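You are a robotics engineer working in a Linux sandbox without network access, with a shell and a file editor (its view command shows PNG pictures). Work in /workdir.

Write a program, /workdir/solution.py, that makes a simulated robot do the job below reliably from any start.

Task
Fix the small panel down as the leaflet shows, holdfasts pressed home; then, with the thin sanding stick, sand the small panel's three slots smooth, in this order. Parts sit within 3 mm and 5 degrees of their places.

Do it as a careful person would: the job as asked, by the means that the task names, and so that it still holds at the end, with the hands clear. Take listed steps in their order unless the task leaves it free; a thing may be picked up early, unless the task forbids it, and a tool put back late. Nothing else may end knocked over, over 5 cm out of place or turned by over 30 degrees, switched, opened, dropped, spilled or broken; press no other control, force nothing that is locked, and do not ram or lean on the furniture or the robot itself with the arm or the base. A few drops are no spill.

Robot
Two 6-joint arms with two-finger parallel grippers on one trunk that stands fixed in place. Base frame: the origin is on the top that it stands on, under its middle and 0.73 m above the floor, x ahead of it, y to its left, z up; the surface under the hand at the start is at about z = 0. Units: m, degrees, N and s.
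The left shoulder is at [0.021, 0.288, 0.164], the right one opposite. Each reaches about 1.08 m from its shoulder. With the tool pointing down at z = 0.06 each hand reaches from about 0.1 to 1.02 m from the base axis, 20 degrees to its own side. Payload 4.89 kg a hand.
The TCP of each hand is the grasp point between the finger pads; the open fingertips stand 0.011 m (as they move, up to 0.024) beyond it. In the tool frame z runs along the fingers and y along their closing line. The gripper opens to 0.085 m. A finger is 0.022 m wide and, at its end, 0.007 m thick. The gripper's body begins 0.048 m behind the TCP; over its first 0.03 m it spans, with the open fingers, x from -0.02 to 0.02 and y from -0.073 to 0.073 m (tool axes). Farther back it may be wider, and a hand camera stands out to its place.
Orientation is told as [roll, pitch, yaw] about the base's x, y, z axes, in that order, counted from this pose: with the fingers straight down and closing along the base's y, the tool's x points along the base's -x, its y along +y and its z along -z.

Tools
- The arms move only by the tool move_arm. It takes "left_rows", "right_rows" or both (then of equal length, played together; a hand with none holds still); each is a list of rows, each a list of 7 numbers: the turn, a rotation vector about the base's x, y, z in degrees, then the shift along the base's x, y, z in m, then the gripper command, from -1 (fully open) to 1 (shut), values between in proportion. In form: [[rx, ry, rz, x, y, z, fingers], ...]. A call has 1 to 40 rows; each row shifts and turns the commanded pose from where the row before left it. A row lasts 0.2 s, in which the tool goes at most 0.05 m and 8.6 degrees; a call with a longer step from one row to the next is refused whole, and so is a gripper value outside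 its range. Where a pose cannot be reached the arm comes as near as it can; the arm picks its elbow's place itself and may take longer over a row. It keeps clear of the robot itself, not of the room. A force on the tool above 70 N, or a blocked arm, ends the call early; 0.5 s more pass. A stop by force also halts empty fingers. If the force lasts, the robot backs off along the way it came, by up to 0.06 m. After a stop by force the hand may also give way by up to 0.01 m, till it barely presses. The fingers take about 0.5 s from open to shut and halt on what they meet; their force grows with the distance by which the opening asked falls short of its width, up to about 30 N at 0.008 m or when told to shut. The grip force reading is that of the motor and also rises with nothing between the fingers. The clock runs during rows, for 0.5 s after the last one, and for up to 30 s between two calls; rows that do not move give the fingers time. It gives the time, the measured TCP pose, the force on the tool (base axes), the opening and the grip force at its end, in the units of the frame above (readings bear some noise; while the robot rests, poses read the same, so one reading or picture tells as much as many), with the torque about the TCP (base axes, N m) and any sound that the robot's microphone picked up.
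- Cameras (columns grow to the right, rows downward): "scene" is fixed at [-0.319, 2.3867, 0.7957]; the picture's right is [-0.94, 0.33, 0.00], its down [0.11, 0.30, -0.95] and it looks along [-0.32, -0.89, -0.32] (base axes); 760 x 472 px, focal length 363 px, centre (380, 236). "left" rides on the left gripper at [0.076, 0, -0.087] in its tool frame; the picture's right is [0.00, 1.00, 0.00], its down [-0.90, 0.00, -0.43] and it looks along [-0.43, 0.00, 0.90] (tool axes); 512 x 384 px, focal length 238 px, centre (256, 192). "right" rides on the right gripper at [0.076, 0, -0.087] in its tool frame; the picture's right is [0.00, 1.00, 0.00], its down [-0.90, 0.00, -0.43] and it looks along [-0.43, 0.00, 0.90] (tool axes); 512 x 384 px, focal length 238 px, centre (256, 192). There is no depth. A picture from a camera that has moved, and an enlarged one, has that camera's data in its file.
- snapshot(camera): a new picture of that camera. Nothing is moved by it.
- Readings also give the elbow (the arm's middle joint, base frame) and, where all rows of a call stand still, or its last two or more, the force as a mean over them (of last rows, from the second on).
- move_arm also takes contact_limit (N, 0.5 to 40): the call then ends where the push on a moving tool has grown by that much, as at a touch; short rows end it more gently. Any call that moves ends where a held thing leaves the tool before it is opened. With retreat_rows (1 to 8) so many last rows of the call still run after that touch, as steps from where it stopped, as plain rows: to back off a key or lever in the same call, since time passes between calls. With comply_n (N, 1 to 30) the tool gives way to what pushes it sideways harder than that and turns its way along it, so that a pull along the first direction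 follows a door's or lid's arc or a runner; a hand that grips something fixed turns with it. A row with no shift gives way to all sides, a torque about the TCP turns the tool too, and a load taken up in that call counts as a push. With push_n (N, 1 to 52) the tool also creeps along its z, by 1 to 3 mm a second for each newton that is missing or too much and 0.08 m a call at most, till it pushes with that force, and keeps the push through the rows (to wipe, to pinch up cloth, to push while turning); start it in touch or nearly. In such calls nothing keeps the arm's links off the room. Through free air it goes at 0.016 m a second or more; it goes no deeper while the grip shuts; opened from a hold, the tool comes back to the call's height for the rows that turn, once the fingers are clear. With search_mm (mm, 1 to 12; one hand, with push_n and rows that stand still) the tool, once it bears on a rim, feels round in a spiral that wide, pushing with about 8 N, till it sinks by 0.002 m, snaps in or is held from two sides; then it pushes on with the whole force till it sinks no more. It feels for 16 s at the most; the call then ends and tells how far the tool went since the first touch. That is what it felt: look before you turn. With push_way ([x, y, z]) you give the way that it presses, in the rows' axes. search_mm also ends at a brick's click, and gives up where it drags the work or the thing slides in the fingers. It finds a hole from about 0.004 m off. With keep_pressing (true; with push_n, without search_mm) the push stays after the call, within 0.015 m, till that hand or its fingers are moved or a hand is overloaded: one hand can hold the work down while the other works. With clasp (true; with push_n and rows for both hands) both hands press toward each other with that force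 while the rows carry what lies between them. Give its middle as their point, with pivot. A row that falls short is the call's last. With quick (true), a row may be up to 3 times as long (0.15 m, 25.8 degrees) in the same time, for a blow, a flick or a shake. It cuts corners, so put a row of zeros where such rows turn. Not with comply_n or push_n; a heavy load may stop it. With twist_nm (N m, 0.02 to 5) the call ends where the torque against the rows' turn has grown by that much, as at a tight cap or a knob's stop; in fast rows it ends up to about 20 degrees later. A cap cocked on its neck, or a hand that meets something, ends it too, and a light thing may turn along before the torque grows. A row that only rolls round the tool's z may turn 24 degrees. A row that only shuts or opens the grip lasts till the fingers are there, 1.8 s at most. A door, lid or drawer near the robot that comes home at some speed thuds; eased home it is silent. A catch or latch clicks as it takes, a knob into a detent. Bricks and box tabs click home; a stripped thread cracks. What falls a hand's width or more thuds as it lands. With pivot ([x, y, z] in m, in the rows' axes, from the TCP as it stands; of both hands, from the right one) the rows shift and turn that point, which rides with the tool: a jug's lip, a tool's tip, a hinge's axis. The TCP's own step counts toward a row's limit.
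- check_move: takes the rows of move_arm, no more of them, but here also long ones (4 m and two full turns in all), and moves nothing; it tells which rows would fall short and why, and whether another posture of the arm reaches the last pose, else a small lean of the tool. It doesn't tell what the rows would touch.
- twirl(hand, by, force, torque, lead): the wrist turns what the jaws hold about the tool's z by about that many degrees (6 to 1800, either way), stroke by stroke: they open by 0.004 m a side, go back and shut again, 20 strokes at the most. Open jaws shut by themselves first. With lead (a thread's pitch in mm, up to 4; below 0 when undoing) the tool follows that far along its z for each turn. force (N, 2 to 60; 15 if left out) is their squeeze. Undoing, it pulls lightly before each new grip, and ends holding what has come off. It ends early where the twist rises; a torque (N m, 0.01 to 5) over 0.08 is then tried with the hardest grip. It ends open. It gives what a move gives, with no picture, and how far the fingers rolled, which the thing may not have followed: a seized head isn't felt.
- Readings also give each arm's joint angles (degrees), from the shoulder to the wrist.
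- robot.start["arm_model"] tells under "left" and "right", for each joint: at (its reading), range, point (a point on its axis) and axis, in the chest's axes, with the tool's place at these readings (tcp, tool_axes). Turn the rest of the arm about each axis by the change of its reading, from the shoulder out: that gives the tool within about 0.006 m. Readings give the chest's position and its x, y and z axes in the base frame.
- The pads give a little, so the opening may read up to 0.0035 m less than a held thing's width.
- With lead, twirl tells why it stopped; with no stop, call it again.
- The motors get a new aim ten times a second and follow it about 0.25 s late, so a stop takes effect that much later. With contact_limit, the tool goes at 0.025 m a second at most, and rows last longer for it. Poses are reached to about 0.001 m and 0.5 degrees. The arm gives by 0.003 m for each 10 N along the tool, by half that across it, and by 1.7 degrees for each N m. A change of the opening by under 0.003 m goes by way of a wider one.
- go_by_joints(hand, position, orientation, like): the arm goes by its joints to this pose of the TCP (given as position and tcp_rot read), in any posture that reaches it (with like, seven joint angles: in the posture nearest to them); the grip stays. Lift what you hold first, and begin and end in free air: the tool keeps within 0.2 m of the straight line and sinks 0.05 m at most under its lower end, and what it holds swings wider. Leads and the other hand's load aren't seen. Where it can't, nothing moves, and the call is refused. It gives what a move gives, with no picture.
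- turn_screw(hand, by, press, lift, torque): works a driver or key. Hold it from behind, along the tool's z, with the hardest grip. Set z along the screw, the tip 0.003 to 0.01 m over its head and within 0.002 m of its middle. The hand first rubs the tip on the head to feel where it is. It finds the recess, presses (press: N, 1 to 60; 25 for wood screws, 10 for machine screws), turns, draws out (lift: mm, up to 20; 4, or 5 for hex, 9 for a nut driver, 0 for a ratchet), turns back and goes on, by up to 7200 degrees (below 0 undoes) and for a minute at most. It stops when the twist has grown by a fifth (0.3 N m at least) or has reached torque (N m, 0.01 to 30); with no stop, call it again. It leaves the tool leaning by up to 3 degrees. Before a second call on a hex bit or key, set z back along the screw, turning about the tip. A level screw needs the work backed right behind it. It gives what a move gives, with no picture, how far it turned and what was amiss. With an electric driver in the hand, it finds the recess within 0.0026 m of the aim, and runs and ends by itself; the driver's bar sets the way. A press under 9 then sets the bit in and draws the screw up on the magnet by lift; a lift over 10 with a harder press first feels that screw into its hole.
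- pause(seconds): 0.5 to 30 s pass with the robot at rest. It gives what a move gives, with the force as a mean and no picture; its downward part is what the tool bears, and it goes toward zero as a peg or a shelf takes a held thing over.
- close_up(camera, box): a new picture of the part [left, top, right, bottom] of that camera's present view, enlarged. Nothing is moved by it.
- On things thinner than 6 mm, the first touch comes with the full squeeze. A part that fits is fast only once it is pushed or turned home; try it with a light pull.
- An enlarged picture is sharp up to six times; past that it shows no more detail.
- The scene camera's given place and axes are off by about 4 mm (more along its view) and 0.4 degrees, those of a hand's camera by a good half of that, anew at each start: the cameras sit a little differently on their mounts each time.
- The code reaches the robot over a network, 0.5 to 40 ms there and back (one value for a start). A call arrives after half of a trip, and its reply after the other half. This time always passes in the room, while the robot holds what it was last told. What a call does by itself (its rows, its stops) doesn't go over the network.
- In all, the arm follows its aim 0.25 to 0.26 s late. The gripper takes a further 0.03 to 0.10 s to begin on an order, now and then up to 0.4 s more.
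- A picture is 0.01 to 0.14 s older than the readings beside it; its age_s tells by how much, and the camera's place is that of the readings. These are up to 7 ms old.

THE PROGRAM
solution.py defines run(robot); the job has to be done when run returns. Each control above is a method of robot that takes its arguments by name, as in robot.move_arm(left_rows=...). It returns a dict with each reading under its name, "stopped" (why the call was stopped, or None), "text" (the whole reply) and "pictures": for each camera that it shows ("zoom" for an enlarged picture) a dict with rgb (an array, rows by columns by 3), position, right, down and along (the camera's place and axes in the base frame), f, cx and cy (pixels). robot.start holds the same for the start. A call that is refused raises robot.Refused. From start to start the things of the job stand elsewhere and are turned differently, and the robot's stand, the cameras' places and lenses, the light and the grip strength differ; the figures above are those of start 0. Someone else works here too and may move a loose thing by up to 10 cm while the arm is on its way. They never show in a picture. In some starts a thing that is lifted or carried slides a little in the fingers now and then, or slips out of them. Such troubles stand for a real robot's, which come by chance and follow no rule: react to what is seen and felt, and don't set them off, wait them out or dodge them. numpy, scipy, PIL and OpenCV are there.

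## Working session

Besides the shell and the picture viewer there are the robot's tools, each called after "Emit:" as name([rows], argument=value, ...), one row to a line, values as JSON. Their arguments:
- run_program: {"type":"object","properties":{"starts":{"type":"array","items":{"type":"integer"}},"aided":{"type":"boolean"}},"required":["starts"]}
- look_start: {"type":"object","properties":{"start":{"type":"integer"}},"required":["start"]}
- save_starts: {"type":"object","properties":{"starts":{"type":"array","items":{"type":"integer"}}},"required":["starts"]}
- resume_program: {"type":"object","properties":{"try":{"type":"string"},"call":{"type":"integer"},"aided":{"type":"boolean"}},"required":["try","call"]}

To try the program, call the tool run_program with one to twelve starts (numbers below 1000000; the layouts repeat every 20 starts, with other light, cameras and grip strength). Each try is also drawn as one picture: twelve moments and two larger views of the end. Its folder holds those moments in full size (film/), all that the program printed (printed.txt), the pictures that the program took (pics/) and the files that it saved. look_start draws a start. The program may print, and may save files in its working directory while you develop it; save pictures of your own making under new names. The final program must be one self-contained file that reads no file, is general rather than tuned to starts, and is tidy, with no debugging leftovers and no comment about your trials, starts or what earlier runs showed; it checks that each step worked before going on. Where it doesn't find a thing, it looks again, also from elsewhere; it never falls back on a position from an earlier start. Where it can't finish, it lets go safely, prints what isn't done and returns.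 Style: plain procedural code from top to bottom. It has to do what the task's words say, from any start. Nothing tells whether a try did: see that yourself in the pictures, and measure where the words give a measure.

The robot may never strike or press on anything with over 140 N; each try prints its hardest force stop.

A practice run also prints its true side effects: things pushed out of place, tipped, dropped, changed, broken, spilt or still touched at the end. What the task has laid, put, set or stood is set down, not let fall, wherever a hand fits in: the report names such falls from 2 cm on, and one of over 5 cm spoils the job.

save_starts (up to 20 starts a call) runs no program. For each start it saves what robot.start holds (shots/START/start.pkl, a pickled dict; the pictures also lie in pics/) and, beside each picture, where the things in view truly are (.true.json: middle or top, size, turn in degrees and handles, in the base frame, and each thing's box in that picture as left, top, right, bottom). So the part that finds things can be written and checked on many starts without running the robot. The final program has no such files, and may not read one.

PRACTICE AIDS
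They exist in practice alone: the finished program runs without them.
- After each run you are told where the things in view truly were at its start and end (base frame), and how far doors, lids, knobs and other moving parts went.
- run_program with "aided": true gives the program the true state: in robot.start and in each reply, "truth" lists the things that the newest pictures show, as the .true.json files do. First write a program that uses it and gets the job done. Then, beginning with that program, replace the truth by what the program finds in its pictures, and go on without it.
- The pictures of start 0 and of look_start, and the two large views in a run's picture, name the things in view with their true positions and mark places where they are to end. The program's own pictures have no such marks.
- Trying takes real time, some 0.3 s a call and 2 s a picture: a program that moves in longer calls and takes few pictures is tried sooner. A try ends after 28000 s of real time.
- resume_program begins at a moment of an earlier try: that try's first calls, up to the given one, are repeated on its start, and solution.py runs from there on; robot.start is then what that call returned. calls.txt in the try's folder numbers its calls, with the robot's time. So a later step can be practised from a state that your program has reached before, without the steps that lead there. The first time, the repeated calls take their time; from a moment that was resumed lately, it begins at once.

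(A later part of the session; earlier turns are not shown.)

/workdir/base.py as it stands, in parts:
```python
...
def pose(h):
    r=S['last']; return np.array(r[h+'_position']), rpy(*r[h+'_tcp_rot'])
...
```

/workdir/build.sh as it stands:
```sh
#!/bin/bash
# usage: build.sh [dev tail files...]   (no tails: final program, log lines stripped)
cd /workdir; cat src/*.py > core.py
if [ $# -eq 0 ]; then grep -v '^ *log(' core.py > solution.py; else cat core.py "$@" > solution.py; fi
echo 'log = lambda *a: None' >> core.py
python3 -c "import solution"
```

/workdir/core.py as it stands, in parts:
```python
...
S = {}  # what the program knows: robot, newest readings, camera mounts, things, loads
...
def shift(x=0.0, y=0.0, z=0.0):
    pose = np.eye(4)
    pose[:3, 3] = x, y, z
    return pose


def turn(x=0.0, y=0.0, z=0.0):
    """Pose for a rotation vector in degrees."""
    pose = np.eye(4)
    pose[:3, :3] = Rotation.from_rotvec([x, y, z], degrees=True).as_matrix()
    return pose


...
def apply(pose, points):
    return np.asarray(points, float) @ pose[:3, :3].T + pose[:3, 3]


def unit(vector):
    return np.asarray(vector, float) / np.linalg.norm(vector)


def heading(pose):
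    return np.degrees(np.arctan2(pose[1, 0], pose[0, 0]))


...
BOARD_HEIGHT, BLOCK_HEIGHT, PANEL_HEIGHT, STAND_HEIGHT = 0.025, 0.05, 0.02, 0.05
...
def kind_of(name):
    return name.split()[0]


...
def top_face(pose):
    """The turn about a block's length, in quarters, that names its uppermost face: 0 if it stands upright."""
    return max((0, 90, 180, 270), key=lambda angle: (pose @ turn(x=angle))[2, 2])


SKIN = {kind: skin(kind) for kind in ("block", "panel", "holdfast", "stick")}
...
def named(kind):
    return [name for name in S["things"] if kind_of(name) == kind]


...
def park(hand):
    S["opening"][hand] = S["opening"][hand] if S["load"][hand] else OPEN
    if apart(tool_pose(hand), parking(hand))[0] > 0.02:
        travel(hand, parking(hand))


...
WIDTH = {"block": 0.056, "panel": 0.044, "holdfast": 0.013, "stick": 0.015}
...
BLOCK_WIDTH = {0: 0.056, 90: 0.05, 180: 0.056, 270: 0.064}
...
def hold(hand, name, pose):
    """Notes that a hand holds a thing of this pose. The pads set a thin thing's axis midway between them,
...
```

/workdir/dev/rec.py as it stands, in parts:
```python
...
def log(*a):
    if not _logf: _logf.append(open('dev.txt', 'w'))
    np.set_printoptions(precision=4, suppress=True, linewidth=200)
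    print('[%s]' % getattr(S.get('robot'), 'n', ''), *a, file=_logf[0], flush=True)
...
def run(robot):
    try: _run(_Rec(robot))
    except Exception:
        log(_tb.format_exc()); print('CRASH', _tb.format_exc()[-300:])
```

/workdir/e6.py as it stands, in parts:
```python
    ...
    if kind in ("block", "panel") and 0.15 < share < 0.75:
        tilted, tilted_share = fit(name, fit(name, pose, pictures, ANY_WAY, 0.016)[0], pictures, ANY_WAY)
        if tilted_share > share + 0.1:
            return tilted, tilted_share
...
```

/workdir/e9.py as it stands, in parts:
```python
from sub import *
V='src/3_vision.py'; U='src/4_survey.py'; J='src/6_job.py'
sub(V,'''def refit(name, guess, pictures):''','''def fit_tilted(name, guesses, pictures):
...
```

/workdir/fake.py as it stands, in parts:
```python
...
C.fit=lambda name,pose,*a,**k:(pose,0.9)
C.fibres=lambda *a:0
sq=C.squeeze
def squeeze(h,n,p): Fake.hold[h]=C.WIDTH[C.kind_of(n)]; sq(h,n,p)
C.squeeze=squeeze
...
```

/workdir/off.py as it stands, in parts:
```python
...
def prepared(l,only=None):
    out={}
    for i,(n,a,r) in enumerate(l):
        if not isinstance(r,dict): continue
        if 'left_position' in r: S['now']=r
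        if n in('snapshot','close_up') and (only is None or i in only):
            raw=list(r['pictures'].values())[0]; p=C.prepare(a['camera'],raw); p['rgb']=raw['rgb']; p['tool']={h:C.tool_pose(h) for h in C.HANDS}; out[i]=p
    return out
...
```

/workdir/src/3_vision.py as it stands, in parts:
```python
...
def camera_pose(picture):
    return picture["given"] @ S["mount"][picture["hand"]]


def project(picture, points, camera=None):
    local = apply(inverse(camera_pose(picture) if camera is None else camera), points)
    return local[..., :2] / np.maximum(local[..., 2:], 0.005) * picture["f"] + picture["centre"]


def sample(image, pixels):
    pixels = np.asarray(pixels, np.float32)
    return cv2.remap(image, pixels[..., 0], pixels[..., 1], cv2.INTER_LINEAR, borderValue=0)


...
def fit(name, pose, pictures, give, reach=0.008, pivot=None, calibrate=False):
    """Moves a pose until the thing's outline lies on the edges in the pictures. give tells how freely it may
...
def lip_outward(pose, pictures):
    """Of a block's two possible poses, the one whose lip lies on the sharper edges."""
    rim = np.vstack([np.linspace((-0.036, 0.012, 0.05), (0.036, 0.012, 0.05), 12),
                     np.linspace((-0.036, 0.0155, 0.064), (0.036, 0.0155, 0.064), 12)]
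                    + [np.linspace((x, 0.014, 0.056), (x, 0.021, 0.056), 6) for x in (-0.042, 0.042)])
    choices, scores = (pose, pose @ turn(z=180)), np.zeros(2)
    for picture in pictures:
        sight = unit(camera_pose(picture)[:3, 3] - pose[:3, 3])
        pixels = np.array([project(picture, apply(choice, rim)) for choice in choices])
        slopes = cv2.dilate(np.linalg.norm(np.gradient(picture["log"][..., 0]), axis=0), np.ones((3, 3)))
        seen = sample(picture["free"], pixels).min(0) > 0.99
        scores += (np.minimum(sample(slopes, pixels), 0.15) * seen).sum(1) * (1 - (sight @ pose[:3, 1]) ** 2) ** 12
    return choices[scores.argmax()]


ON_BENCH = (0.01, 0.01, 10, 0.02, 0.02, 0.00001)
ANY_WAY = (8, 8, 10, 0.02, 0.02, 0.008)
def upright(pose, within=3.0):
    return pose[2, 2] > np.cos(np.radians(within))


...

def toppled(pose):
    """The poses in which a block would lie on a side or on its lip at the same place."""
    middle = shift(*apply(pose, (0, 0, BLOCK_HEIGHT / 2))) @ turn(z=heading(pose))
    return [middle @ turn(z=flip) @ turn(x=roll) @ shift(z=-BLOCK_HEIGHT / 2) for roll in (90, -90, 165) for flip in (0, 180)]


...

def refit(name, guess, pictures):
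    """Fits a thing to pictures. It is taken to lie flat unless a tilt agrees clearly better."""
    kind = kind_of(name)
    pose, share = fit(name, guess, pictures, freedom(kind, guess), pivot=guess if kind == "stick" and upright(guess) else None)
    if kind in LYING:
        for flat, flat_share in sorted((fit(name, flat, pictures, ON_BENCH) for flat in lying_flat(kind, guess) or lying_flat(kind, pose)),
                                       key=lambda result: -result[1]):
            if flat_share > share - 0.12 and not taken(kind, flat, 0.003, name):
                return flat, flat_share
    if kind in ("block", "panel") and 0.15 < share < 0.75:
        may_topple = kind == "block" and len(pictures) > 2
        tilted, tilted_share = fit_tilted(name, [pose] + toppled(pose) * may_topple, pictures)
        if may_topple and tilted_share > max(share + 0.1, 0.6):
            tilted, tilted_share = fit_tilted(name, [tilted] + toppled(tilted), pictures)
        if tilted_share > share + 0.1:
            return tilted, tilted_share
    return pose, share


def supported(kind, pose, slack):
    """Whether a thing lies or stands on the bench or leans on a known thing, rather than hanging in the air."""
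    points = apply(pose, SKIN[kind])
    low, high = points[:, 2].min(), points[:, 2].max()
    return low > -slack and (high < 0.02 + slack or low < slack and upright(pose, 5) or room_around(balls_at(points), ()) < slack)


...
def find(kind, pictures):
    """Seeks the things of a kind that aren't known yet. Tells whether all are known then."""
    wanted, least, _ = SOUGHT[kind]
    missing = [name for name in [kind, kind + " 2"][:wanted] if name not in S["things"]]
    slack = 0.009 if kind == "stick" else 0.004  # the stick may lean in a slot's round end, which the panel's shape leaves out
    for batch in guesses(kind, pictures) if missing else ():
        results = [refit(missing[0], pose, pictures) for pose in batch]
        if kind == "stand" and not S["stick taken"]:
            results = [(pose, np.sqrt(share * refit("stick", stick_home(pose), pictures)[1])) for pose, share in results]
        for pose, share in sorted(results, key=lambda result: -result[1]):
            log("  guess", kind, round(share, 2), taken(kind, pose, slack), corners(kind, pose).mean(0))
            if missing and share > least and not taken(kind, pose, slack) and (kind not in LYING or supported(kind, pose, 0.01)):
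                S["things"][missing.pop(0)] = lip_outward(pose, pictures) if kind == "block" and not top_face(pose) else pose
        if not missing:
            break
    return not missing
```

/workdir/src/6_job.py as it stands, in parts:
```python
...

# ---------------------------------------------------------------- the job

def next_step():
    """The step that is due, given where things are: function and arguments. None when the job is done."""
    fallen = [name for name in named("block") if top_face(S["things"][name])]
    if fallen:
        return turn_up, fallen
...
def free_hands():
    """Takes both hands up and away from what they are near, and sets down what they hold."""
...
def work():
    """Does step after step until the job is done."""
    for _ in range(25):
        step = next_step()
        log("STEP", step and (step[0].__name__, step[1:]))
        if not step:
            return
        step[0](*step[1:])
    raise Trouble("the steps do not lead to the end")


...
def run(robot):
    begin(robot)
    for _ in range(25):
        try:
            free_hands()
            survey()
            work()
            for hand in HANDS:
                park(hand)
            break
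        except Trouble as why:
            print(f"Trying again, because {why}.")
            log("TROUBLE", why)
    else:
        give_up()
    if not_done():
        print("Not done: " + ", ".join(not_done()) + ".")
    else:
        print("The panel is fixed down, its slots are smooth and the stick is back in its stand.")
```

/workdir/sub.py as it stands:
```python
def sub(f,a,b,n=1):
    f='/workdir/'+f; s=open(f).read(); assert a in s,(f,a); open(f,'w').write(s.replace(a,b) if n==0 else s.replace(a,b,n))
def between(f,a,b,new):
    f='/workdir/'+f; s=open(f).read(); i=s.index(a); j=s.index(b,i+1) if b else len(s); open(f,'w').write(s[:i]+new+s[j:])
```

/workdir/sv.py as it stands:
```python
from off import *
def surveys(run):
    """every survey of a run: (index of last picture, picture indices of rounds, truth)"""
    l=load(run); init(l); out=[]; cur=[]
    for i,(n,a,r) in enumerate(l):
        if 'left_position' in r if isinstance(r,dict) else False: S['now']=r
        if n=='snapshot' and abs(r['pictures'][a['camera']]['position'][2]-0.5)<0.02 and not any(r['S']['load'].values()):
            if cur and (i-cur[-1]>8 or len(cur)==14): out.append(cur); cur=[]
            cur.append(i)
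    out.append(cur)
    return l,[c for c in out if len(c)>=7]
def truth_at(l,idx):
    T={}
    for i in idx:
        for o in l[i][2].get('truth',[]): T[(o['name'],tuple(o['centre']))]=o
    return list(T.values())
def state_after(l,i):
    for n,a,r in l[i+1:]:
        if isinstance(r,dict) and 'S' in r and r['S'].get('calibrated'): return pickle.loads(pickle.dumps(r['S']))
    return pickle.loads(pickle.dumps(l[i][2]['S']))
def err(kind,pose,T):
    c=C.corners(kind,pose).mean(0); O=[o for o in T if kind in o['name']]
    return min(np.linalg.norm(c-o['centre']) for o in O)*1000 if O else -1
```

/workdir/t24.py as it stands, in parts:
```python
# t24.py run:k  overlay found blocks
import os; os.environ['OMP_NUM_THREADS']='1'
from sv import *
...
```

View /workdir/v/a.png

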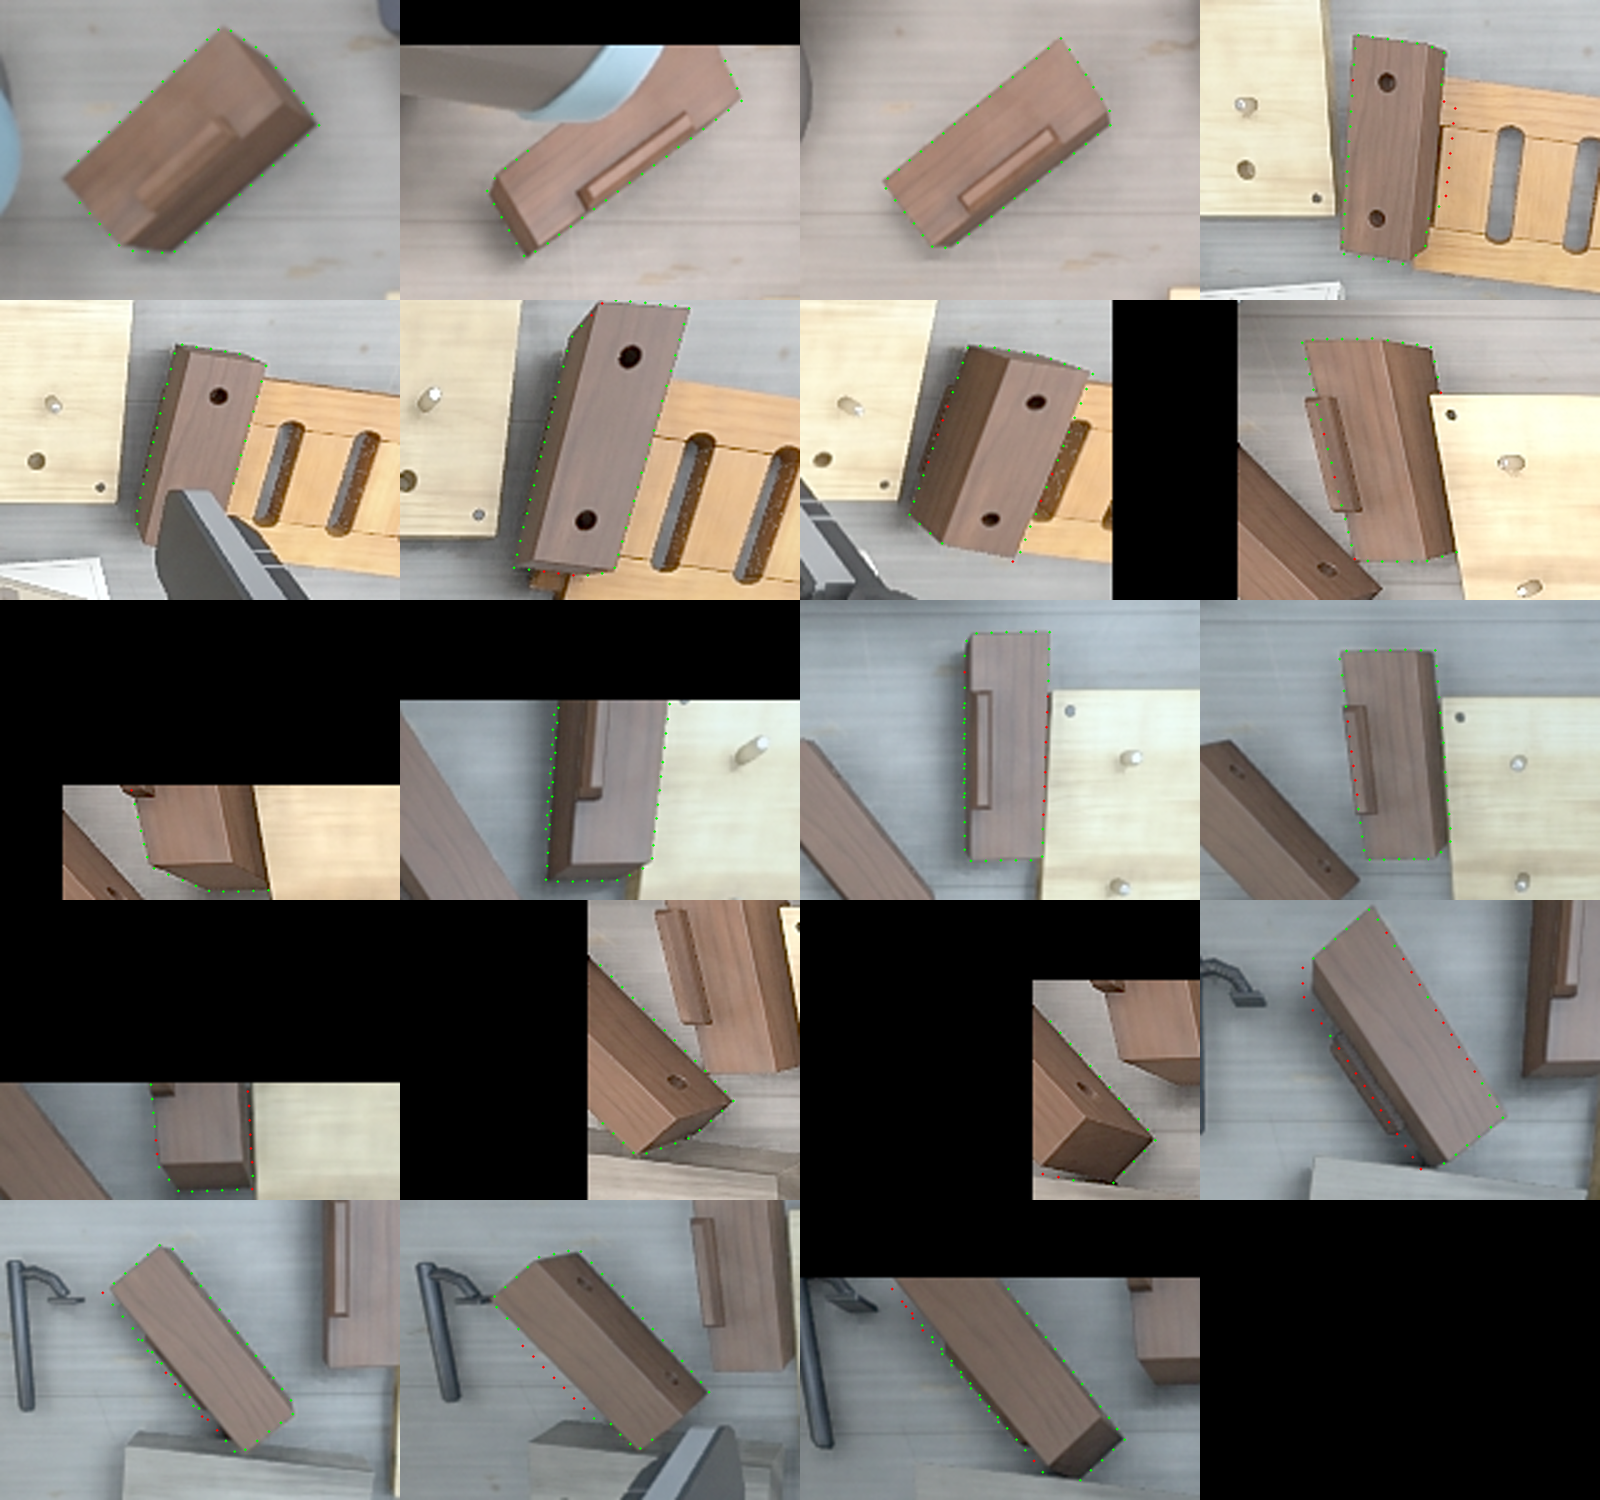

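```bash
cd /workdir && cat > e10.py <<'EOF'
from sub import *
V='src/3_vision.py'
between(V,'''def toppled(pose):''','''def refit(name''','')
between(V,'''        may_topple = kind''','''        if tilted_share > share + 0.1''','''        tilted, tilted_share = fit(name, fit(name, pose, pictures, ANY_WAY, 0.016)[0], pictures, ANY_WAY)
''')
sub(V,'''def supported(kind''','''def way_up(name, pose, pictures):
    """Of the eight ways in which a block may lie at this place, the one that agrees best. Upright is the likeliest."""
    def merit(result):
        sunk = apply(result[0], SKIN["block"])[:, 2].min() < -0.004
        return result[1] - 0.07 * bool(top_face(result[0])) - sunk

    ways = [pose @ shift(z=BLOCK_HEIGHT / 2) @ turn(z=flip) @ turn(x=roll) @ shift(z=-BLOCK_HEIGHT / 2)
            for flip in (0, 180) for roll in (0, 90, 180, 270)]
    results = [fit(name, way, pictures, ANY_WAY) for way in ways]
    log("  ways", [(top_face(result[0]), round(merit(result), 2)) for result in results])
    best = max(results, key=merit)[0]
    return best if top_face(best) else lip_outward(pose, pictures)


def supported(kind''')
sub(V,'''                S["things"][missing.pop(0)] = lip_outward(pose, pictures) if kind == "block" and not top_face(pose) else pose
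''','''                name = missing.pop(0)
                S["things"][name] = way_up(name, pose, pictures) if kind == "block" else pose
''')
EOF
python3 e10.py && ./build.sh dev/keep.py dev/rec.py && cat > t25.py <<'EOF'
# t25.py run[:k,k]  blocks from scratch
import os; os.environ['OMP_NUM_THREADS']='1'
from sv import *
import sys
D=[]; C.log=lambda *a:D.append(a)
for a in sys.argv[1:]:
    run,*ks=a.split(':'); l,sv=surveys('runs/'+run)
    for k in (map(int,ks[0].split(',')) if ks else [0]):
        idx=sv[k]; S.update(pickle.loads(pickle.dumps(l[idx[0]][2]['S'])) if k else state_after(l,idx[-1])); P=list(prepared(l[:idx[-1]+1],set(idx[:7])).values()); T=truth_at(l,idx)
        S['load']={h:None for h in C.HANDS}
        if not k: S['things']={m:p for m,p in S['things'].items() if C.kind_of(m) in('board','leaflet','stand','panel')}
        for m in C.named('block'): del S['things'][m]
        D.clear(); t=time.time(); C.find('block',P)
        print(run,k,'true',[(o['tilt'],o['centre'][2]) for o in T if 'block' in o['name']],'found',[('%d'%err('block',S['things'][m],T),round(np.degrees(np.arccos(min(1,S['things'][m][2,2]))))) for m in C.named('block')],
          ' | '.join('up %d, other %d'%(100*max([s for f,s in d[1] if not f] or [0]),100*max([s for f,s in d[1] if f] or [0])) for d in D if d[0]=='  ways'),'%.0fs'%(time.time()-t),flush=True)
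EOF
(python3 t25.py 020_start5:1,2,3 020_start13:1,2 020_start1:1,2,3,4 020_start18:1,2,3 020_start2:1,2 020_start{0,1,2,4,5,6} > o1.txt & python3 t25.py 020_start{7,10,13,15,16,18} 019_start{16,17,18,19,3,8,9,14,22,24,31,32} > o2.txt; wait); cat o1.txt o2.txt
```

```text
020_start5 1 true [(171, 0.035), (0, 0.032)] found [('0', 0), ('1', 171)] up 91, other 69 | up 76, other 80 6s
020_start5 2 true [(90, 0.053), (0, 0.032)] found [('0', 0), ('1', 91)] up 90, other 71 | up 70, other 80 6s
020_start5 3 true [(90, 0.053), (0, 0.032)] found [('0', 0), ('1', 90)] up 91, other 66 | up 68, other 84 7s
020_start13 1 true [(0, 0.032), (90, 0.028)] found [('2', 90), ('1', 1)] up 82, other 86 | up 86, other 71 7s
020_start13 2 true [(0, 0.057), (90, 0.028)] found [('1', 1)] up 95, other 81 10s
020_start1 1 true [(0, 0.032), (0, 0.032)] found [('1', 0), ('0', 0)] up 77, other 64 | up 80, other 69 8s
020_start1 2 true [(163, 0.026), (0, 0.057)] found [('1', 1), ('12', 19)] up 94, other 87 | up 96, other 89 7s
020_start1 3 true [(163, 0.026), (0, 0.057)] found [('11', 19), ('1', 0)] up 95, other 89 | up 82, other 75 7s
020_start1 4 true [(163, 0.026), (0, 0.057)] found [('13', 19), ('4', 2)] up 95, other 90 | up 81, other 70 7s
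020_start18 1 true [(90, 0.053), (0, 0.032)] found [('0', 0), ('1', 90)] up 94, other -13 | up 83, other 90 7s
020_start18 2 true [(90, 0.053), (0, 0.032)] found [('0', 0), ('0', 90)] up 93, other 67 | up 82, other 89 7s
020_start18 3 true [(90, 0.053), (0, 0.032)] found [('0', 0), ('0', 90)] up 94, other -13 | up 83, other 89 7s
020_start2 1 true [(0, 0.057), (0, 0.032)] found [('1', 0), ('0', 0)] up 96, other 86 | up 92, other 62 7s
020_start2 2 true [(0, 0.057), (0, 0.032)] found [('0', 0), ('1', 1)] up 92, other -16 | up 79, other 79 7s
020_start0 0 true [(0, 0.032), (0, 0.032)] found [('0', 0), ('0', 0)] up 91, other 75 | up 93, other 76 6s
020_start1 0 true [(0, 0.032), (0, 0.032)] found [('1', 1), ('0', 0)] up 93, other 79 | up 89, other 72 7s
020_start2 0 true [(0, 0.032), (0, 0.032)] found [('1', 0), ('0', 0)] up 92, other 73 | up 90, other 76 7s
020_start4 0 true [(0, 0.032), (0, 0.032)] found [('0', 0), ('0', 0)] up 83, other 74 | up 83, other 64 8s
020_start5 0 true [(0, 0.032), (0, 0.032)] found [('0', 0), ('0', 0)] up 94, other 74 | up 90, other 71 7s
020_start6 0 true [(0, 0.032), (0, 0.032)] found [('0', 0), ('0', 0)] up 95, other 77 | up 87, other 66 6s
020_start7 0 true [(0, 0.032), (0, 0.032)] found [('0', 0), ('0', 0)] up 92, other 47 | up 96, other 77 5s
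020_start10 0 true [(0, 0.032), (0, 0.032)] found [('0', 0), ('0', 0)] up 95, other 60 | up 92, other 74 6s
020_start13 0 true [(0, 0.032), (0, 0.032)] found [('2', 0), ('1', 0)] up 86, other 71 | up 79, other 70 10s
020_start15 0 true [(0, 0.032), (0, 0.032)] found [('0', 0), ('0', 0)] up 91, other 79 | up 95, other 72 8s
020_start16 0 true [(0, 0.032), (0, 0.032)] found [('2', 0), ('0', 0)] up 96, other 66 | up 93, other 72 6s
020_start18 0 true [(0, 0.032), (0, 0.032)] found [('1', 5), ('0', 0)] up 91, other -17 | up 94, other -13 7s
019_start16 0 true [(0, 0.032), (0, 0.032)] found [('1', 0), ('0', 0)] up 96, other -13 | up 93, other 72 7s
019_start17 0 true [(0, 0.032), (0, 0.032)] found [('1', 0), ('1', 0)] up 94, other 77 | up 93, other 68 6s
019_start18 0 true [(0, 0.032), (0, 0.032)] found [('1', 5), ('0', 0)] up 92, other -19 | up 94, other -13 7s
019_start19 0 true [(0, 0.032), (0, 0.032)] found [('0', 0), ('1', 0)] up 92, other 71 | up 94, other -13 7s
019_start3 0 true [(0, 0.032), (0, 0.032)] found [('1', 0), ('1', 2)] up 93, other 75 | up 91, other 75 6s
019_start8 0 true [(0, 0.032), (0, 0.032)] found [('0', 0), ('0', 0)] up 88, other 70 | up 93, other 59 8s
019_start9 0 true [(0, 0.032), (0, 0.032)] found [('4', 2), ('0', 0)] up 94, other 83 | up 91, other 77 6s
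019_start14 0 true [(0, 0.032), (0, 0.032)] found [('0', 0), ('0', 0)] up 82, other 67 | up 93, other 56 7s
019_start22 0 true [(0, 0.032), (0, 0.032)] found [('1', 0), ('1', 0)] up 90, other 71 | up 91, other 78 6s
019_start24 0 true [(0, 0.032), (0, 0.032)] found [('0', 0), ('0', 0)] up 86, other 73 | up 83, other 61 8s
019_start31 0 true [(0, 0.032), (0, 0.032)] found [('0', 0), ('2', 2)] up 92, other 77 | up 93, other 74 7s
019_start32 0 true [(0, 0.032), (0, 0.032)] found [('0', 0), ('1', 0)] up 95, other 64 | up 90, other 65 7s
```

```bash
cd /workdir && grep -n "def way_up" -A 14 src/3_vision.py && cat > t26.py <<'EOF'
# lip evidence for true upright and toppled blocks
import os; os.environ['OMP_NUM_THREADS']='1'
from sv import *
import sys
C.log=lambda *a:None
rim = np.vstack([np.linspace((-0.036, 0.012, 0.05), (0.036, 0.012, 0.05), 12), np.linspace((-0.036, 0.0155, 0.064), (0.036, 0.0155, 0.064), 12)]
                    + [np.linspace((x, 0.014, 0.056), (x, 0.021, 0.056), 6) for x in (-0.042, 0.042)])
def lip(pose,P):
    tot=np.zeros(2); n=0
    for p in P:
        sight = C.unit(C.camera_pose(p)[:3, 3] - pose[:3, 3])
        px=np.array([C.project(p,C.apply(c,rim)) for c in (pose,pose@C.turn(z=180))])
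        sl=cv2.dilate(np.linalg.norm(np.gradient(p["log"][..., 0]), axis=0), np.ones((3, 3)))
        seen=C.sample(p['free'],px).min(0)>0.99; w=(1 - (sight @ pose[:3, 1]) ** 2) ** 12
        tot+=(np.minimum(C.sample(sl,px),0.15)*seen).sum(1)*w; n+=seen.sum()*w
    return sorted((tot/max(n,1e-9)/0.15*100).astype(int))
for a in sys.argv[1:]:
    run,*ks=a.split(':'); l,sv=surveys('runs/'+run)
    for k in (map(int,ks[0].split(',')) if ks else [0]):
        idx=sv[k]; S.update(pickle.loads(pickle.dumps(l[idx[0]][2]['S'])) if k else state_after(l,idx[-1])); P=list(prepared(l[:idx[-1]+1],set(idx[:7])).values()); T=truth_at(l,idx)
        S['load']={h:None for h in C.HANDS}
        if not k: S['things']={m:p for m,p in S['things'].items() if C.kind_of(m) in('board','leaflet','stand','panel')}
        for m in C.named('block'): del S['things'][m]
        out=[]
        for o in T:
            if 'block' in o['name']:
                z=0.025 if o['centre'][2]>0.045 else 0
                g=C.shift(*o['centre'][:2],z)@C.turn(z=o['yaw']+90)
                r=[C.fit('block',g@C.turn(z=f),P,C.ON_BENCH) for f in (0,180)]; b=max(r,key=lambda x:x[1])
                out.append('t%d flat %d/%d lip %s'%(o['tilt'],r[0][1]*100,r[1][1]*100,[int(x) for x in lip(b[0],P)]))
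        print(run,k,' | '.join(out),flush=True)
EOF
(python3 t26.py 020_start5:1,2,3 020_start13:1,2 020_start1:1,2,3,4 020_start18:1,2,3 020_start2:1,2 020_start{0,1,2,4,5,6} > o1.txt & python3 t26.py 020_start{7,10,13,15,16,18} 019_start{16,17,18,19,3,8,9,14,22,24,31,32} > o2.txt; wait); cat o1.txt o2.txt
```

```text
412:def way_up(name, pose, pictures):
413-    """Of the eight ways in which a block may lie at this place, the one that agrees best. Upright is the likeliest."""
414-    def merit(result):
415-        sunk = apply(result[0], SKIN["block"])[:, 2].min() < -0.004
416-        return result[1] - 0.07 * bool(top_face(result[0])) - sunk
417-
418-    ways = [pose @ shift(z=BLOCK_HEIGHT / 2) @ turn(z=flip) @ turn(x=roll) @ shift(z=-BLOCK_HEIGHT / 2)
419-            for flip in (0, 180) for roll in (0, 90, 180, 270)]
420-    results = [fit(name, way, pictures, ANY_WAY) for way in ways]
421-    log("  ways", [(top_face(result[0]), round(merit(result), 2)) for result in results])
422-    best = max(results, key=merit)[0]
423-    return best if top_face(best) else lip_outward(pose, pictures)
424-
425-
426-def supported(kind, pose, slack):
020_start5 1 t171 flat 48/49 lip [38, 67] | t0 flat 78/89 lip [25, 99]
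020_start5 2 t90 flat 16/17 lip [44, 46] | t0 flat 82/91 lip [24, 98]
020_start5 3 t90 flat 13/18 lip [36, 42] | t0 flat 78/88 lip [25, 99]
020_start13 1 t0 flat 77/84 lip [24, 89] | t90 flat 80/79 lip [15, 47]
020_start13 2 t0 flat 83/95 lip [31, 99] | t90 flat 80/77 lip [15, 47]
020_start1 1 t0 flat 69/73 lip [22, 95] | t0 flat 73/76 lip [11, 66]
020_start1 2 t163 flat 57/60 lip [9, 28] | t0 flat 89/93 lip [13, 93]
020_start1 3 t163 flat 56/60 lip [9, 27] | t0 flat 77/81 lip [29, 85]
020_start1 4 t163 flat 58/61 lip [9, 28] | t0 flat 66/81 lip [13, 89]
020_start18 1 t90 flat 6/5 lip [33, 47] | t0 flat 82/91 lip [17, 92]
020_start18 2 t90 flat 60/55 lip [18, 30] | t0 flat 82/89 lip [17, 93]
020_start18 3 t90 flat 63/64 lip [22, 24] | t0 flat 82/92 lip [17, 93]
020_start2 1 t0 flat 88/95 lip [26, 95] | t0 flat 86/92 lip [20, 96]
020_start2 2 t0 flat 67/77 lip [21, 95] | t0 flat 86/93 lip [20, 97]
020_start0 0 t0 flat 83/91 lip [24, 92] | t0 flat 90/93 lip [12, 79]
020_start1 0 t0 flat 86/90 lip [21, 94] | t0 flat 87/92 lip [10, 65]
020_start2 0 t0 flat 80/89 lip [31, 91] | t0 flat 83/92 lip [25, 98]
020_start4 0 t0 flat 77/81 lip [29, 99] | t0 flat 85/85 lip [14, 88]
020_start5 0 t0 flat 84/93 lip [29, 95] | t0 flat 80/89 lip [24, 98]
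020_start6 0 t0 flat 84/87 lip [29, 99] | t0 flat 94/95 lip [18, 95]
020_start7 0 t0 flat 88/87 lip [23, 99] | t0 flat 82/88 lip [17, 98]
020_start10 0 t0 flat 83/90 lip [28, 93] | t0 flat 96/95 lip [16, 98]
020_start13 0 t0 flat 80/79 lip [23, 96] | t0 flat 86/86 lip [13, 87]
020_start15 0 t0 flat 86/94 lip [28, 88] | t0 flat 86/89 lip [21, 91]
020_start16 0 t0 flat 88/92 lip [27, 94] | t0 flat 92/95 lip [15, 99]
020_start18 0 t0 flat 83/88 lip [24, 77] | t0 flat 81/91 lip [17, 91]
019_start16 0 t0 flat 89/93 lip [26, 94] | t0 flat 91/95 lip [16, 99]
019_start17 0 t0 flat 83/87 lip [26, 92] | t0 flat 92/94 lip [17, 98]
019_start18 0 t0 flat 82/87 lip [23, 76] | t0 flat 81/93 lip [16, 94]
019_start19 0 t0 flat 88/91 lip [23, 85] | t0 flat 85/94 lip [18, 97]
019_start3 0 t0 flat 80/88 lip [20, 72] | t0 flat 90/93 lip [17, 90]
019_start8 0 t0 flat 85/89 lip [21, 96] | t0 flat 79/85 lip [14, 81]
019_start9 0 t0 flat 84/90 lip [20, 77] | t0 flat 79/85 lip [17, 97]
019_start14 0 t0 flat 79/93 lip [26, 98] | t0 flat 80/88 lip [19, 99]
019_start22 0 t0 flat 81/90 lip [25, 83] | t0 flat 86/91 lip [21, 96]
019_start24 0 t0 flat 74/82 lip [32, 99] | t0 flat 84/90 lip [15, 90]
019_start31 0 t0 flat 93/93 lip [28, 92] | t0 flat 85/92 lip [17, 92]
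019_start32 0 t0 flat 90/95 lip [14, 94] | t0 flat 91/89 lip [29, 99]
```

```bash
cd /workdir && cat > e11.py <<'EOF'
from sub import *
V='src/3_vision.py'
sub(V,'''    """Of a block's two possible poses, the one whose lip lies on the sharper edges."""''','''    """Of a block's two upright poses, the one whose lip lies on the sharper edges, and whether they clearly show a lip."""''')
sub(V,'''    choices, scores = (pose, pose @ turn(z=180)), np.zeros(2)''','''    choices, scores, total = (pose, pose @ turn(z=180)), np.zeros(2), 0.0''')
sub(V,'''        seen = sample(picture["free"], pixels).min(0) > 0.99
        scores += (np.minimum(sample(slopes, pixels), 0.15) * seen).sum(1) * (1 - (sight @ pose[:3, 1]) ** 2) ** 12
    return choices[scores.argmax()]
''','''        weights = (sample(picture["free"], pixels).min(0) > 0.99) * (1 - (sight @ pose[:3, 1]) ** 2) ** 12
        scores += np.minimum(sample(slopes, pixels) / 0.15, 1) @ weights
        total += weights.sum()
    return choices[scores.argmax()], np.ptp(scores) > 0.42 * total
''')
between(V,'''def way_up(''','''def supported(''','''def fit_block(name, guess, pictures):
    """Fits a block of which it is not known which way up it is. It stands upright if its lip shows on top."""
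    pose, has_lip = lip_outward(fit(name, guess, pictures, ON_BENCH)[0], pictures)
    pose, share = fit(name, pose, pictures, ON_BENCH)
    if share < 0.15 or has_lip and share > 0.66:
        return pose, share
    middle = fit(name, fit(name, pose, pictures, ANY_WAY, 0.016)[0], pictures, ANY_WAY)[0] @ shift(z=BLOCK_HEIGHT / 2)
    results = [(share + 0.2 * has_lip, pose, share)]
    for flip, roll in itertools.product((0, 180), (0, 90, 180, 270)):
        pose, share = fit(name, middle @ turn(z=flip) @ turn(x=roll) @ shift(z=-BLOCK_HEIGHT / 2), pictures, ANY_WAY)
        pose, has_lip = (pose, None) if top_face(pose) else lip_outward(pose, pictures)
        if apply(pose, SKIN["block"])[:, 2].min() > -0.004:
            results.append((share + {None: 0.03, True: 0.1, False: -0.1}[has_lip], pose, share))
    return max(results, key=lambda result: result[0])[1:]


''')
sub(V,'''        results = [refit(missing[0], pose, pictures) for pose in batch]''','''        results = [(fit_block if kind == "block" else refit)(missing[0], pose, pictures) for pose in batch]''')
sub(V,'''                name = missing.pop(0)
                S["things"][name] = way_up(name, pose, pictures) if kind == "block" else pose
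''','''                S["things"][missing.pop(0)] = pose
''')
EOF
python3 e11.py && ./build.sh dev/keep.py dev/rec.py && python3 - <<'EOF'
s=open('/workdir/t25.py').read()
i=s.index("          ' | '.join"); s=s[:i]+"          ' '.join('%d%s'%(d[2]*100,'T'*int(d[3])) for d in sorted([d for d in D if d[0]=='  guess'],key=lambda d:-d[2])[:5]),'%.0fs'%(time.time()-t),flush=True)\n"
open('/workdir/t25.py','w').write(s)
EOF
(python3 t25.py 020_start5:1,2,3 020_start13:1,2 020_start1:1,2,3,4 020_start18:1,2,3 020_start2:1,2 020_start{0,1,2,4,5,6} > o1.txt & python3 t25.py 020_start{7,10,13,15,16,18} 019_start{16,17,18,19,3,8,9,14,22,24,31,32} > o2.txt; wait); cat o1.txt o2.txt
```

```text
020_start5 1 true [(171, 0.035), (0, 0.032)] found [('0', 0), ('1', 171)] 89 88 59T 48T 10s
020_start5 2 true [(90, 0.053), (0, 0.032)] found [('0', 0), ('1', 91)] 91 90T 87 87T 11s
020_start5 3 true [(90, 0.053), (0, 0.032)] found [('1', 90), ('0', 0)] 91 91T 88 57T 11s
020_start13 1 true [(0, 0.032), (90, 0.028)] found [('2', 90), ('1', 0)] 93 87 85T 45T 11s
020_start13 2 true [(0, 0.057), (90, 0.028)] found [('1', 1), ('2', 90)] 95 94 59T 8T 10s
020_start1 1 true [(0, 0.032), (0, 0.032)] found [('1', 0), ('0', 0)] 76 73 40T 36T 8s
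020_start1 2 true [(163, 0.026), (0, 0.057)] found [('1', 160), ('1', 1)] 96 94 94T 94T 13s
020_start1 3 true [(163, 0.026), (0, 0.057)] found [('1', 161), ('0', 0)] 96 96T 82T 81 81T 19s
020_start1 4 true [(163, 0.026), (0, 0.057)] found [('1', 161), ('4', 2)] 97 82 68T 64T 11s
020_start18 1 true [(90, 0.053), (0, 0.032)] found [('1', 90), ('0', 0)] 97 97T 91 51T 7s
020_start18 2 true [(90, 0.053), (0, 0.032)] found [('0', 90), ('1', 4)] 96 96T 94 90T 9s
020_start18 3 true [(90, 0.053), (0, 0.032)] found [('0', 90), ('0', 0)] 96 96T 92 57T 11s
020_start2 1 true [(0, 0.057), (0, 0.032)] found [('1', 0), ('0', 0)] 96 96T 93 53T 8s
020_start2 2 true [(0, 0.057), (0, 0.032)] found [('0', 0), ('1', 1)] 93 79 53T 49T 8s
020_start0 0 true [(0, 0.032), (0, 0.032)] found [('0', 0), ('0', 0)] 93 92T 91 88T 6s
020_start1 0 true [(0, 0.032), (0, 0.032)] found [('0', 0), ('0', 0)] 93 92T 90 51T 4s
020_start2 0 true [(0, 0.032), (0, 0.032)] found [('1', 0), ('1', 1)] 92 90 89T 46T 6s
020_start4 0 true [(0, 0.032), (0, 0.032)] found [('0', 0), ('0', 0)] 86 82 48T 39T 6s
020_start5 0 true [(0, 0.032), (0, 0.032)] found [('0', 0), ('0', 0)] 94 94T 89 56T 8s
020_start6 0 true [(0, 0.032), (0, 0.032)] found [('0', 0), ('0', 0)] 96 95T 87 43T 8s
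020_start7 0 true [(0, 0.032), (0, 0.032)] found [('0', 0), ('0', 0)] 89 87 56T 55T 8s
020_start10 0 true [(0, 0.032), (0, 0.032)] found [('0', 0), ('0', 3)] 96 93 90T 56T 8s
020_start13 0 true [(0, 0.032), (0, 0.032)] found [('2', 0), ('1', 0)] 86 86T 80 48T 7s
020_start15 0 true [(0, 0.032), (0, 0.032)] found [('0', 0), ('0', 0)] 95 90T 89 56T 7s
020_start16 0 true [(0, 0.032), (0, 0.032)] found [('2', 0), ('0', 0)] 96 96T 93 64T 7s
020_start18 0 true [(0, 0.032), (0, 0.032)] found [('0', 0), ('1', 3)] 91 90 88T 56T 7s
019_start16 0 true [(0, 0.032), (0, 0.032)] found [('0', 0), ('0', 0)] 96 93 74T 62T 5s
019_start17 0 true [(0, 0.032), (0, 0.032)] found [('1', 0), ('0', 0)] 94 88 64T 53T 6s
019_start18 0 true [(0, 0.032), (0, 0.032)] found [('0', 0), ('1', 3)] 93 92 88T 57T 7s
019_start19 0 true [(0, 0.032), (0, 0.032)] found [('1', 0), ('0', 0)] 94 91 49T 43T 6s
019_start3 0 true [(0, 0.032), (0, 0.032)] found [('1', 0), ('1', 4)] 93 91 91T 88T 7s
019_start8 0 true [(0, 0.032), (0, 0.032)] found [('0', 0), ('0', 0)] 89 86 55T 43T 6s
019_start9 0 true [(0, 0.032), (0, 0.032)] found [('5', 2), ('0', 0)] 94 91 85T 60T 6s
019_start14 0 true [(0, 0.032), (0, 0.032)] found [('0', 0), ('0', 0)] 93 89 56T 45T 5s
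019_start22 0 true [(0, 0.032), (0, 0.032)] found [('1', 0), ('1', 1)] 91 91 90T 46T 6s
019_start24 0 true [(0, 0.032), (0, 0.032)] found [('0', 0), ('0', 0)] 90 90T 83 38T 3s
019_start31 0 true [(0, 0.032), (0, 0.032)] found [('0', 0), ('1', 0)] 93 92 92T 89T 5s
019_start32 0 true [(0, 0.032), (0, 0.032)] found [('0', 0), ('2', 1)] 95 95T 90 90T 4s
```

```bash
cd /workdir && cat > e12.py <<'EOF'
from sub import *
V='src/3_vision.py'
sub(V,'''    return max(results, key=lambda result: result[0])[1:]
''','''    _, pose, share = max(results, key=lambda result: result[0])
    flat, flat_share = fit(name, shift(*pose[:2, 3], BOARD_HEIGHT * (pose[2, 3] > 0.012)) @ turn(z=heading(pose)), pictures, ON_BENCH)
    return (flat, flat_share) if upright(pose, 6) and flat_share > share - 0.1 else (pose, share - 0.1)
''')
s=open('fake.py').read()
s=s.replace("Fake.hold[h]=C.WIDTH[C.kind_of(n)]","Fake.hold[h]=C.BLOCK_WIDTH[C.top_face(p)] if 'block' in n else C.WIDTH[C.kind_of(n)]")
s=s.replace("C.fibres=","C.survey=lambda:resettle()\ndef resettle():\n    for n in C.named('block'):\n        p=S['things'][n]\n        if C.top_face(p) or not C.upright(p,20):\n            f=C.top_face(p); m=C.apply(p,(0,0,.025)); z={0:.025,90:.028,180:.039,270:.028}[f]; notes.append('face%d'%f)\n            S['things'][n]=C.shift(m[0],m[1],z)@C.turn(z=C.heading(p))@C.turn(x=-f)@C.shift(z=-.025)\n            assert C.top_face(S['things'][n])==f\n    for h in C.HANDS: C.park(h)\nC.fibres=")
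s=s.replace("    try:\n        for h","    if '-t' in sys.argv:\n        p=S['things']['block']; f=[90,180,270][s%3]; S['things']['block']=p@C.shift(z={90:.028,180:.039,270:.028}[f])@C.turn(x=-f)@C.shift(z=-.025); notes.append('T%d'%f)\n    try:\n        for h")
open('fake.py','w').write(s)
EOF
python3 e12.py && ./build.sh dev/keep.py dev/rec.py && (python3 t25.py 020_start5:1,2 020_start13:1,2 020_start1:2,4 020_start18:2 020_start2:2 020_start{2,10,18} 019_start{18,3,9,22,32} > o1.txt & python3 fake.py 0 1 2 3 4 5 -t > o2.txt 2>&1; wait); cat o1.txt o2.txt
```

```text
020_start5 1 true [(171, 0.035), (0, 0.032)] found [('0', 0), ('1', 171)] 89 78 59T 48T 10s
020_start5 2 true [(90, 0.053), (0, 0.032)] found [('0', 0), ('1', 91)] 91 91T 77 77T 10s
020_start13 1 true [(0, 0.032), (90, 0.028)] found [('1', 0), ('2', 90)] 85 85T 83 49T 11s
020_start13 2 true [(0, 0.057), (90, 0.028)] found [('1', 0), ('2', 90)] 95 84 59T 8T 10s
020_start1 2 true [(163, 0.026), (0, 0.057)] found [('0', 0), ('1', 160)] 94 94T 94T 86 12s
020_start1 4 true [(163, 0.026), (0, 0.057)] found [('1', 161), ('0', 0)] 87 79 57T 54T 15s
020_start18 2 true [(90, 0.053), (0, 0.032)] found [('0', 0), ('0', 90)] 90 90T 86 86T 10s
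020_start2 2 true [(0, 0.057), (0, 0.032)] found [('0', 0), ('0', 0)] 93 78 53T 49T 10s
020_start2 0 true [(0, 0.032), (0, 0.032)] found [('1', 0), ('0', 0)] 92 89 89T 46T 6s
020_start10 0 true [(0, 0.032), (0, 0.032)] found [('0', 0), ('0', 0)] 96 90 90T 56T 7s
020_start18 0 true [(0, 0.032), (0, 0.032)] found [('0', 0), ('0', 0)] 91 88 88T 56T 9s
019_start18 0 true [(0, 0.032), (0, 0.032)] found [('0', 0), ('1', 0)] 93 88 88T 57T 8s
019_start3 0 true [(0, 0.032), (0, 0.032)] found [('1', 0), ('0', 0)] 93 88 88T 88T 8s
019_start9 0 true [(0, 0.032), (0, 0.032)] found [('0', 0), ('0', 0)] 91 85 85T 50T 9s
019_start22 0 true [(0, 0.032), (0, 0.032)] found [('1', 0), ('1', 0)] 91 90 90T 46T 9s
019_start32 0 true [(0, 0.032), (0, 0.032)] found [('0', 0), ('1', 0)] 95 95T 90 90T 6s
0 T90 |turn r0/18 LAY DOWN face0 |part r0/19 |part r0/19 |part l14/15 |hold r0/19 M8 P19 |hold l0/1 M10 P19 |sand r0/19 |insp OK 28s
1 T180 |turn r0/19 LAY DOWN face270 |turn r0/18 LAY DOWN face0 |part r0/19 |part r0/18 |part l15/15 |hold l1/18 M10 P19 |hold r29/11 M10 P19 |sand r0/19 |insp OK 14s
2 T270 |turn r44/13 LAY DOWN face0 |part r0/19 |part r0/18 |part l15/15 |hold r30/11 M10 P19 |hold r30/-9 r9/-12 M8 P19 |sand r0/19 |insp OK 41s
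3 T90 |turn r44/3 LAY DOWN m15 face0 |part r0/19 |part r0/19 |part l15/15 |hold r0/19 M8 P19 |hold r9/15 M8 P19 |sand r0/18 |insp OK 13s
4 T180 |turn r29/15 LAY DOWN face270 |turn r0/19 LAY DOWN face0 |move r0/18 LAY DOWN |part r0/19 |part r15/16 |part l0/17 |hold r1/19 M8 P19 |hold r0/18 M8 P19 |sand r0/18 |insp OK 22s
5 T270 |turn NONE TROUBLE there is no way to grip the block in turn_up move_aside take 1s
```

```bash
cd /workdir && cat > e13.py <<'EOF'
from sub import *
J='src/6_job.py'
sub(J,'''    for _ in range(25):
        try:
            free_hands()''','''    troubles = []
    while len(troubles) < MOST_TROUBLES and troubles[-MOST_REPEATS:] != (troubles[-1:] or [""]) * MOST_REPEATS:
        try:
            free_hands()''')
sub(J,'''            log("TROUBLE", why)
''','''            troubles.append(str(why))
            log("TROUBLE", why)
''')
sub(J,'''# ---------------------------------------------------------------- the job

''','''# ---------------------------------------------------------------- the job

MOST_TROUBLES, MOST_REPEATS = 30, 7  # the job is given up after so many troubles, or so many alike in a row


''')
EOF
python3 e13.py && cp -r src src_old5 && ./build.sh dev/keep.py dev/drop.py dev/rec.py; df -h /workdir | tail -1
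```

```text
/dev/vda        252G  5.1G   77G   7% /
```

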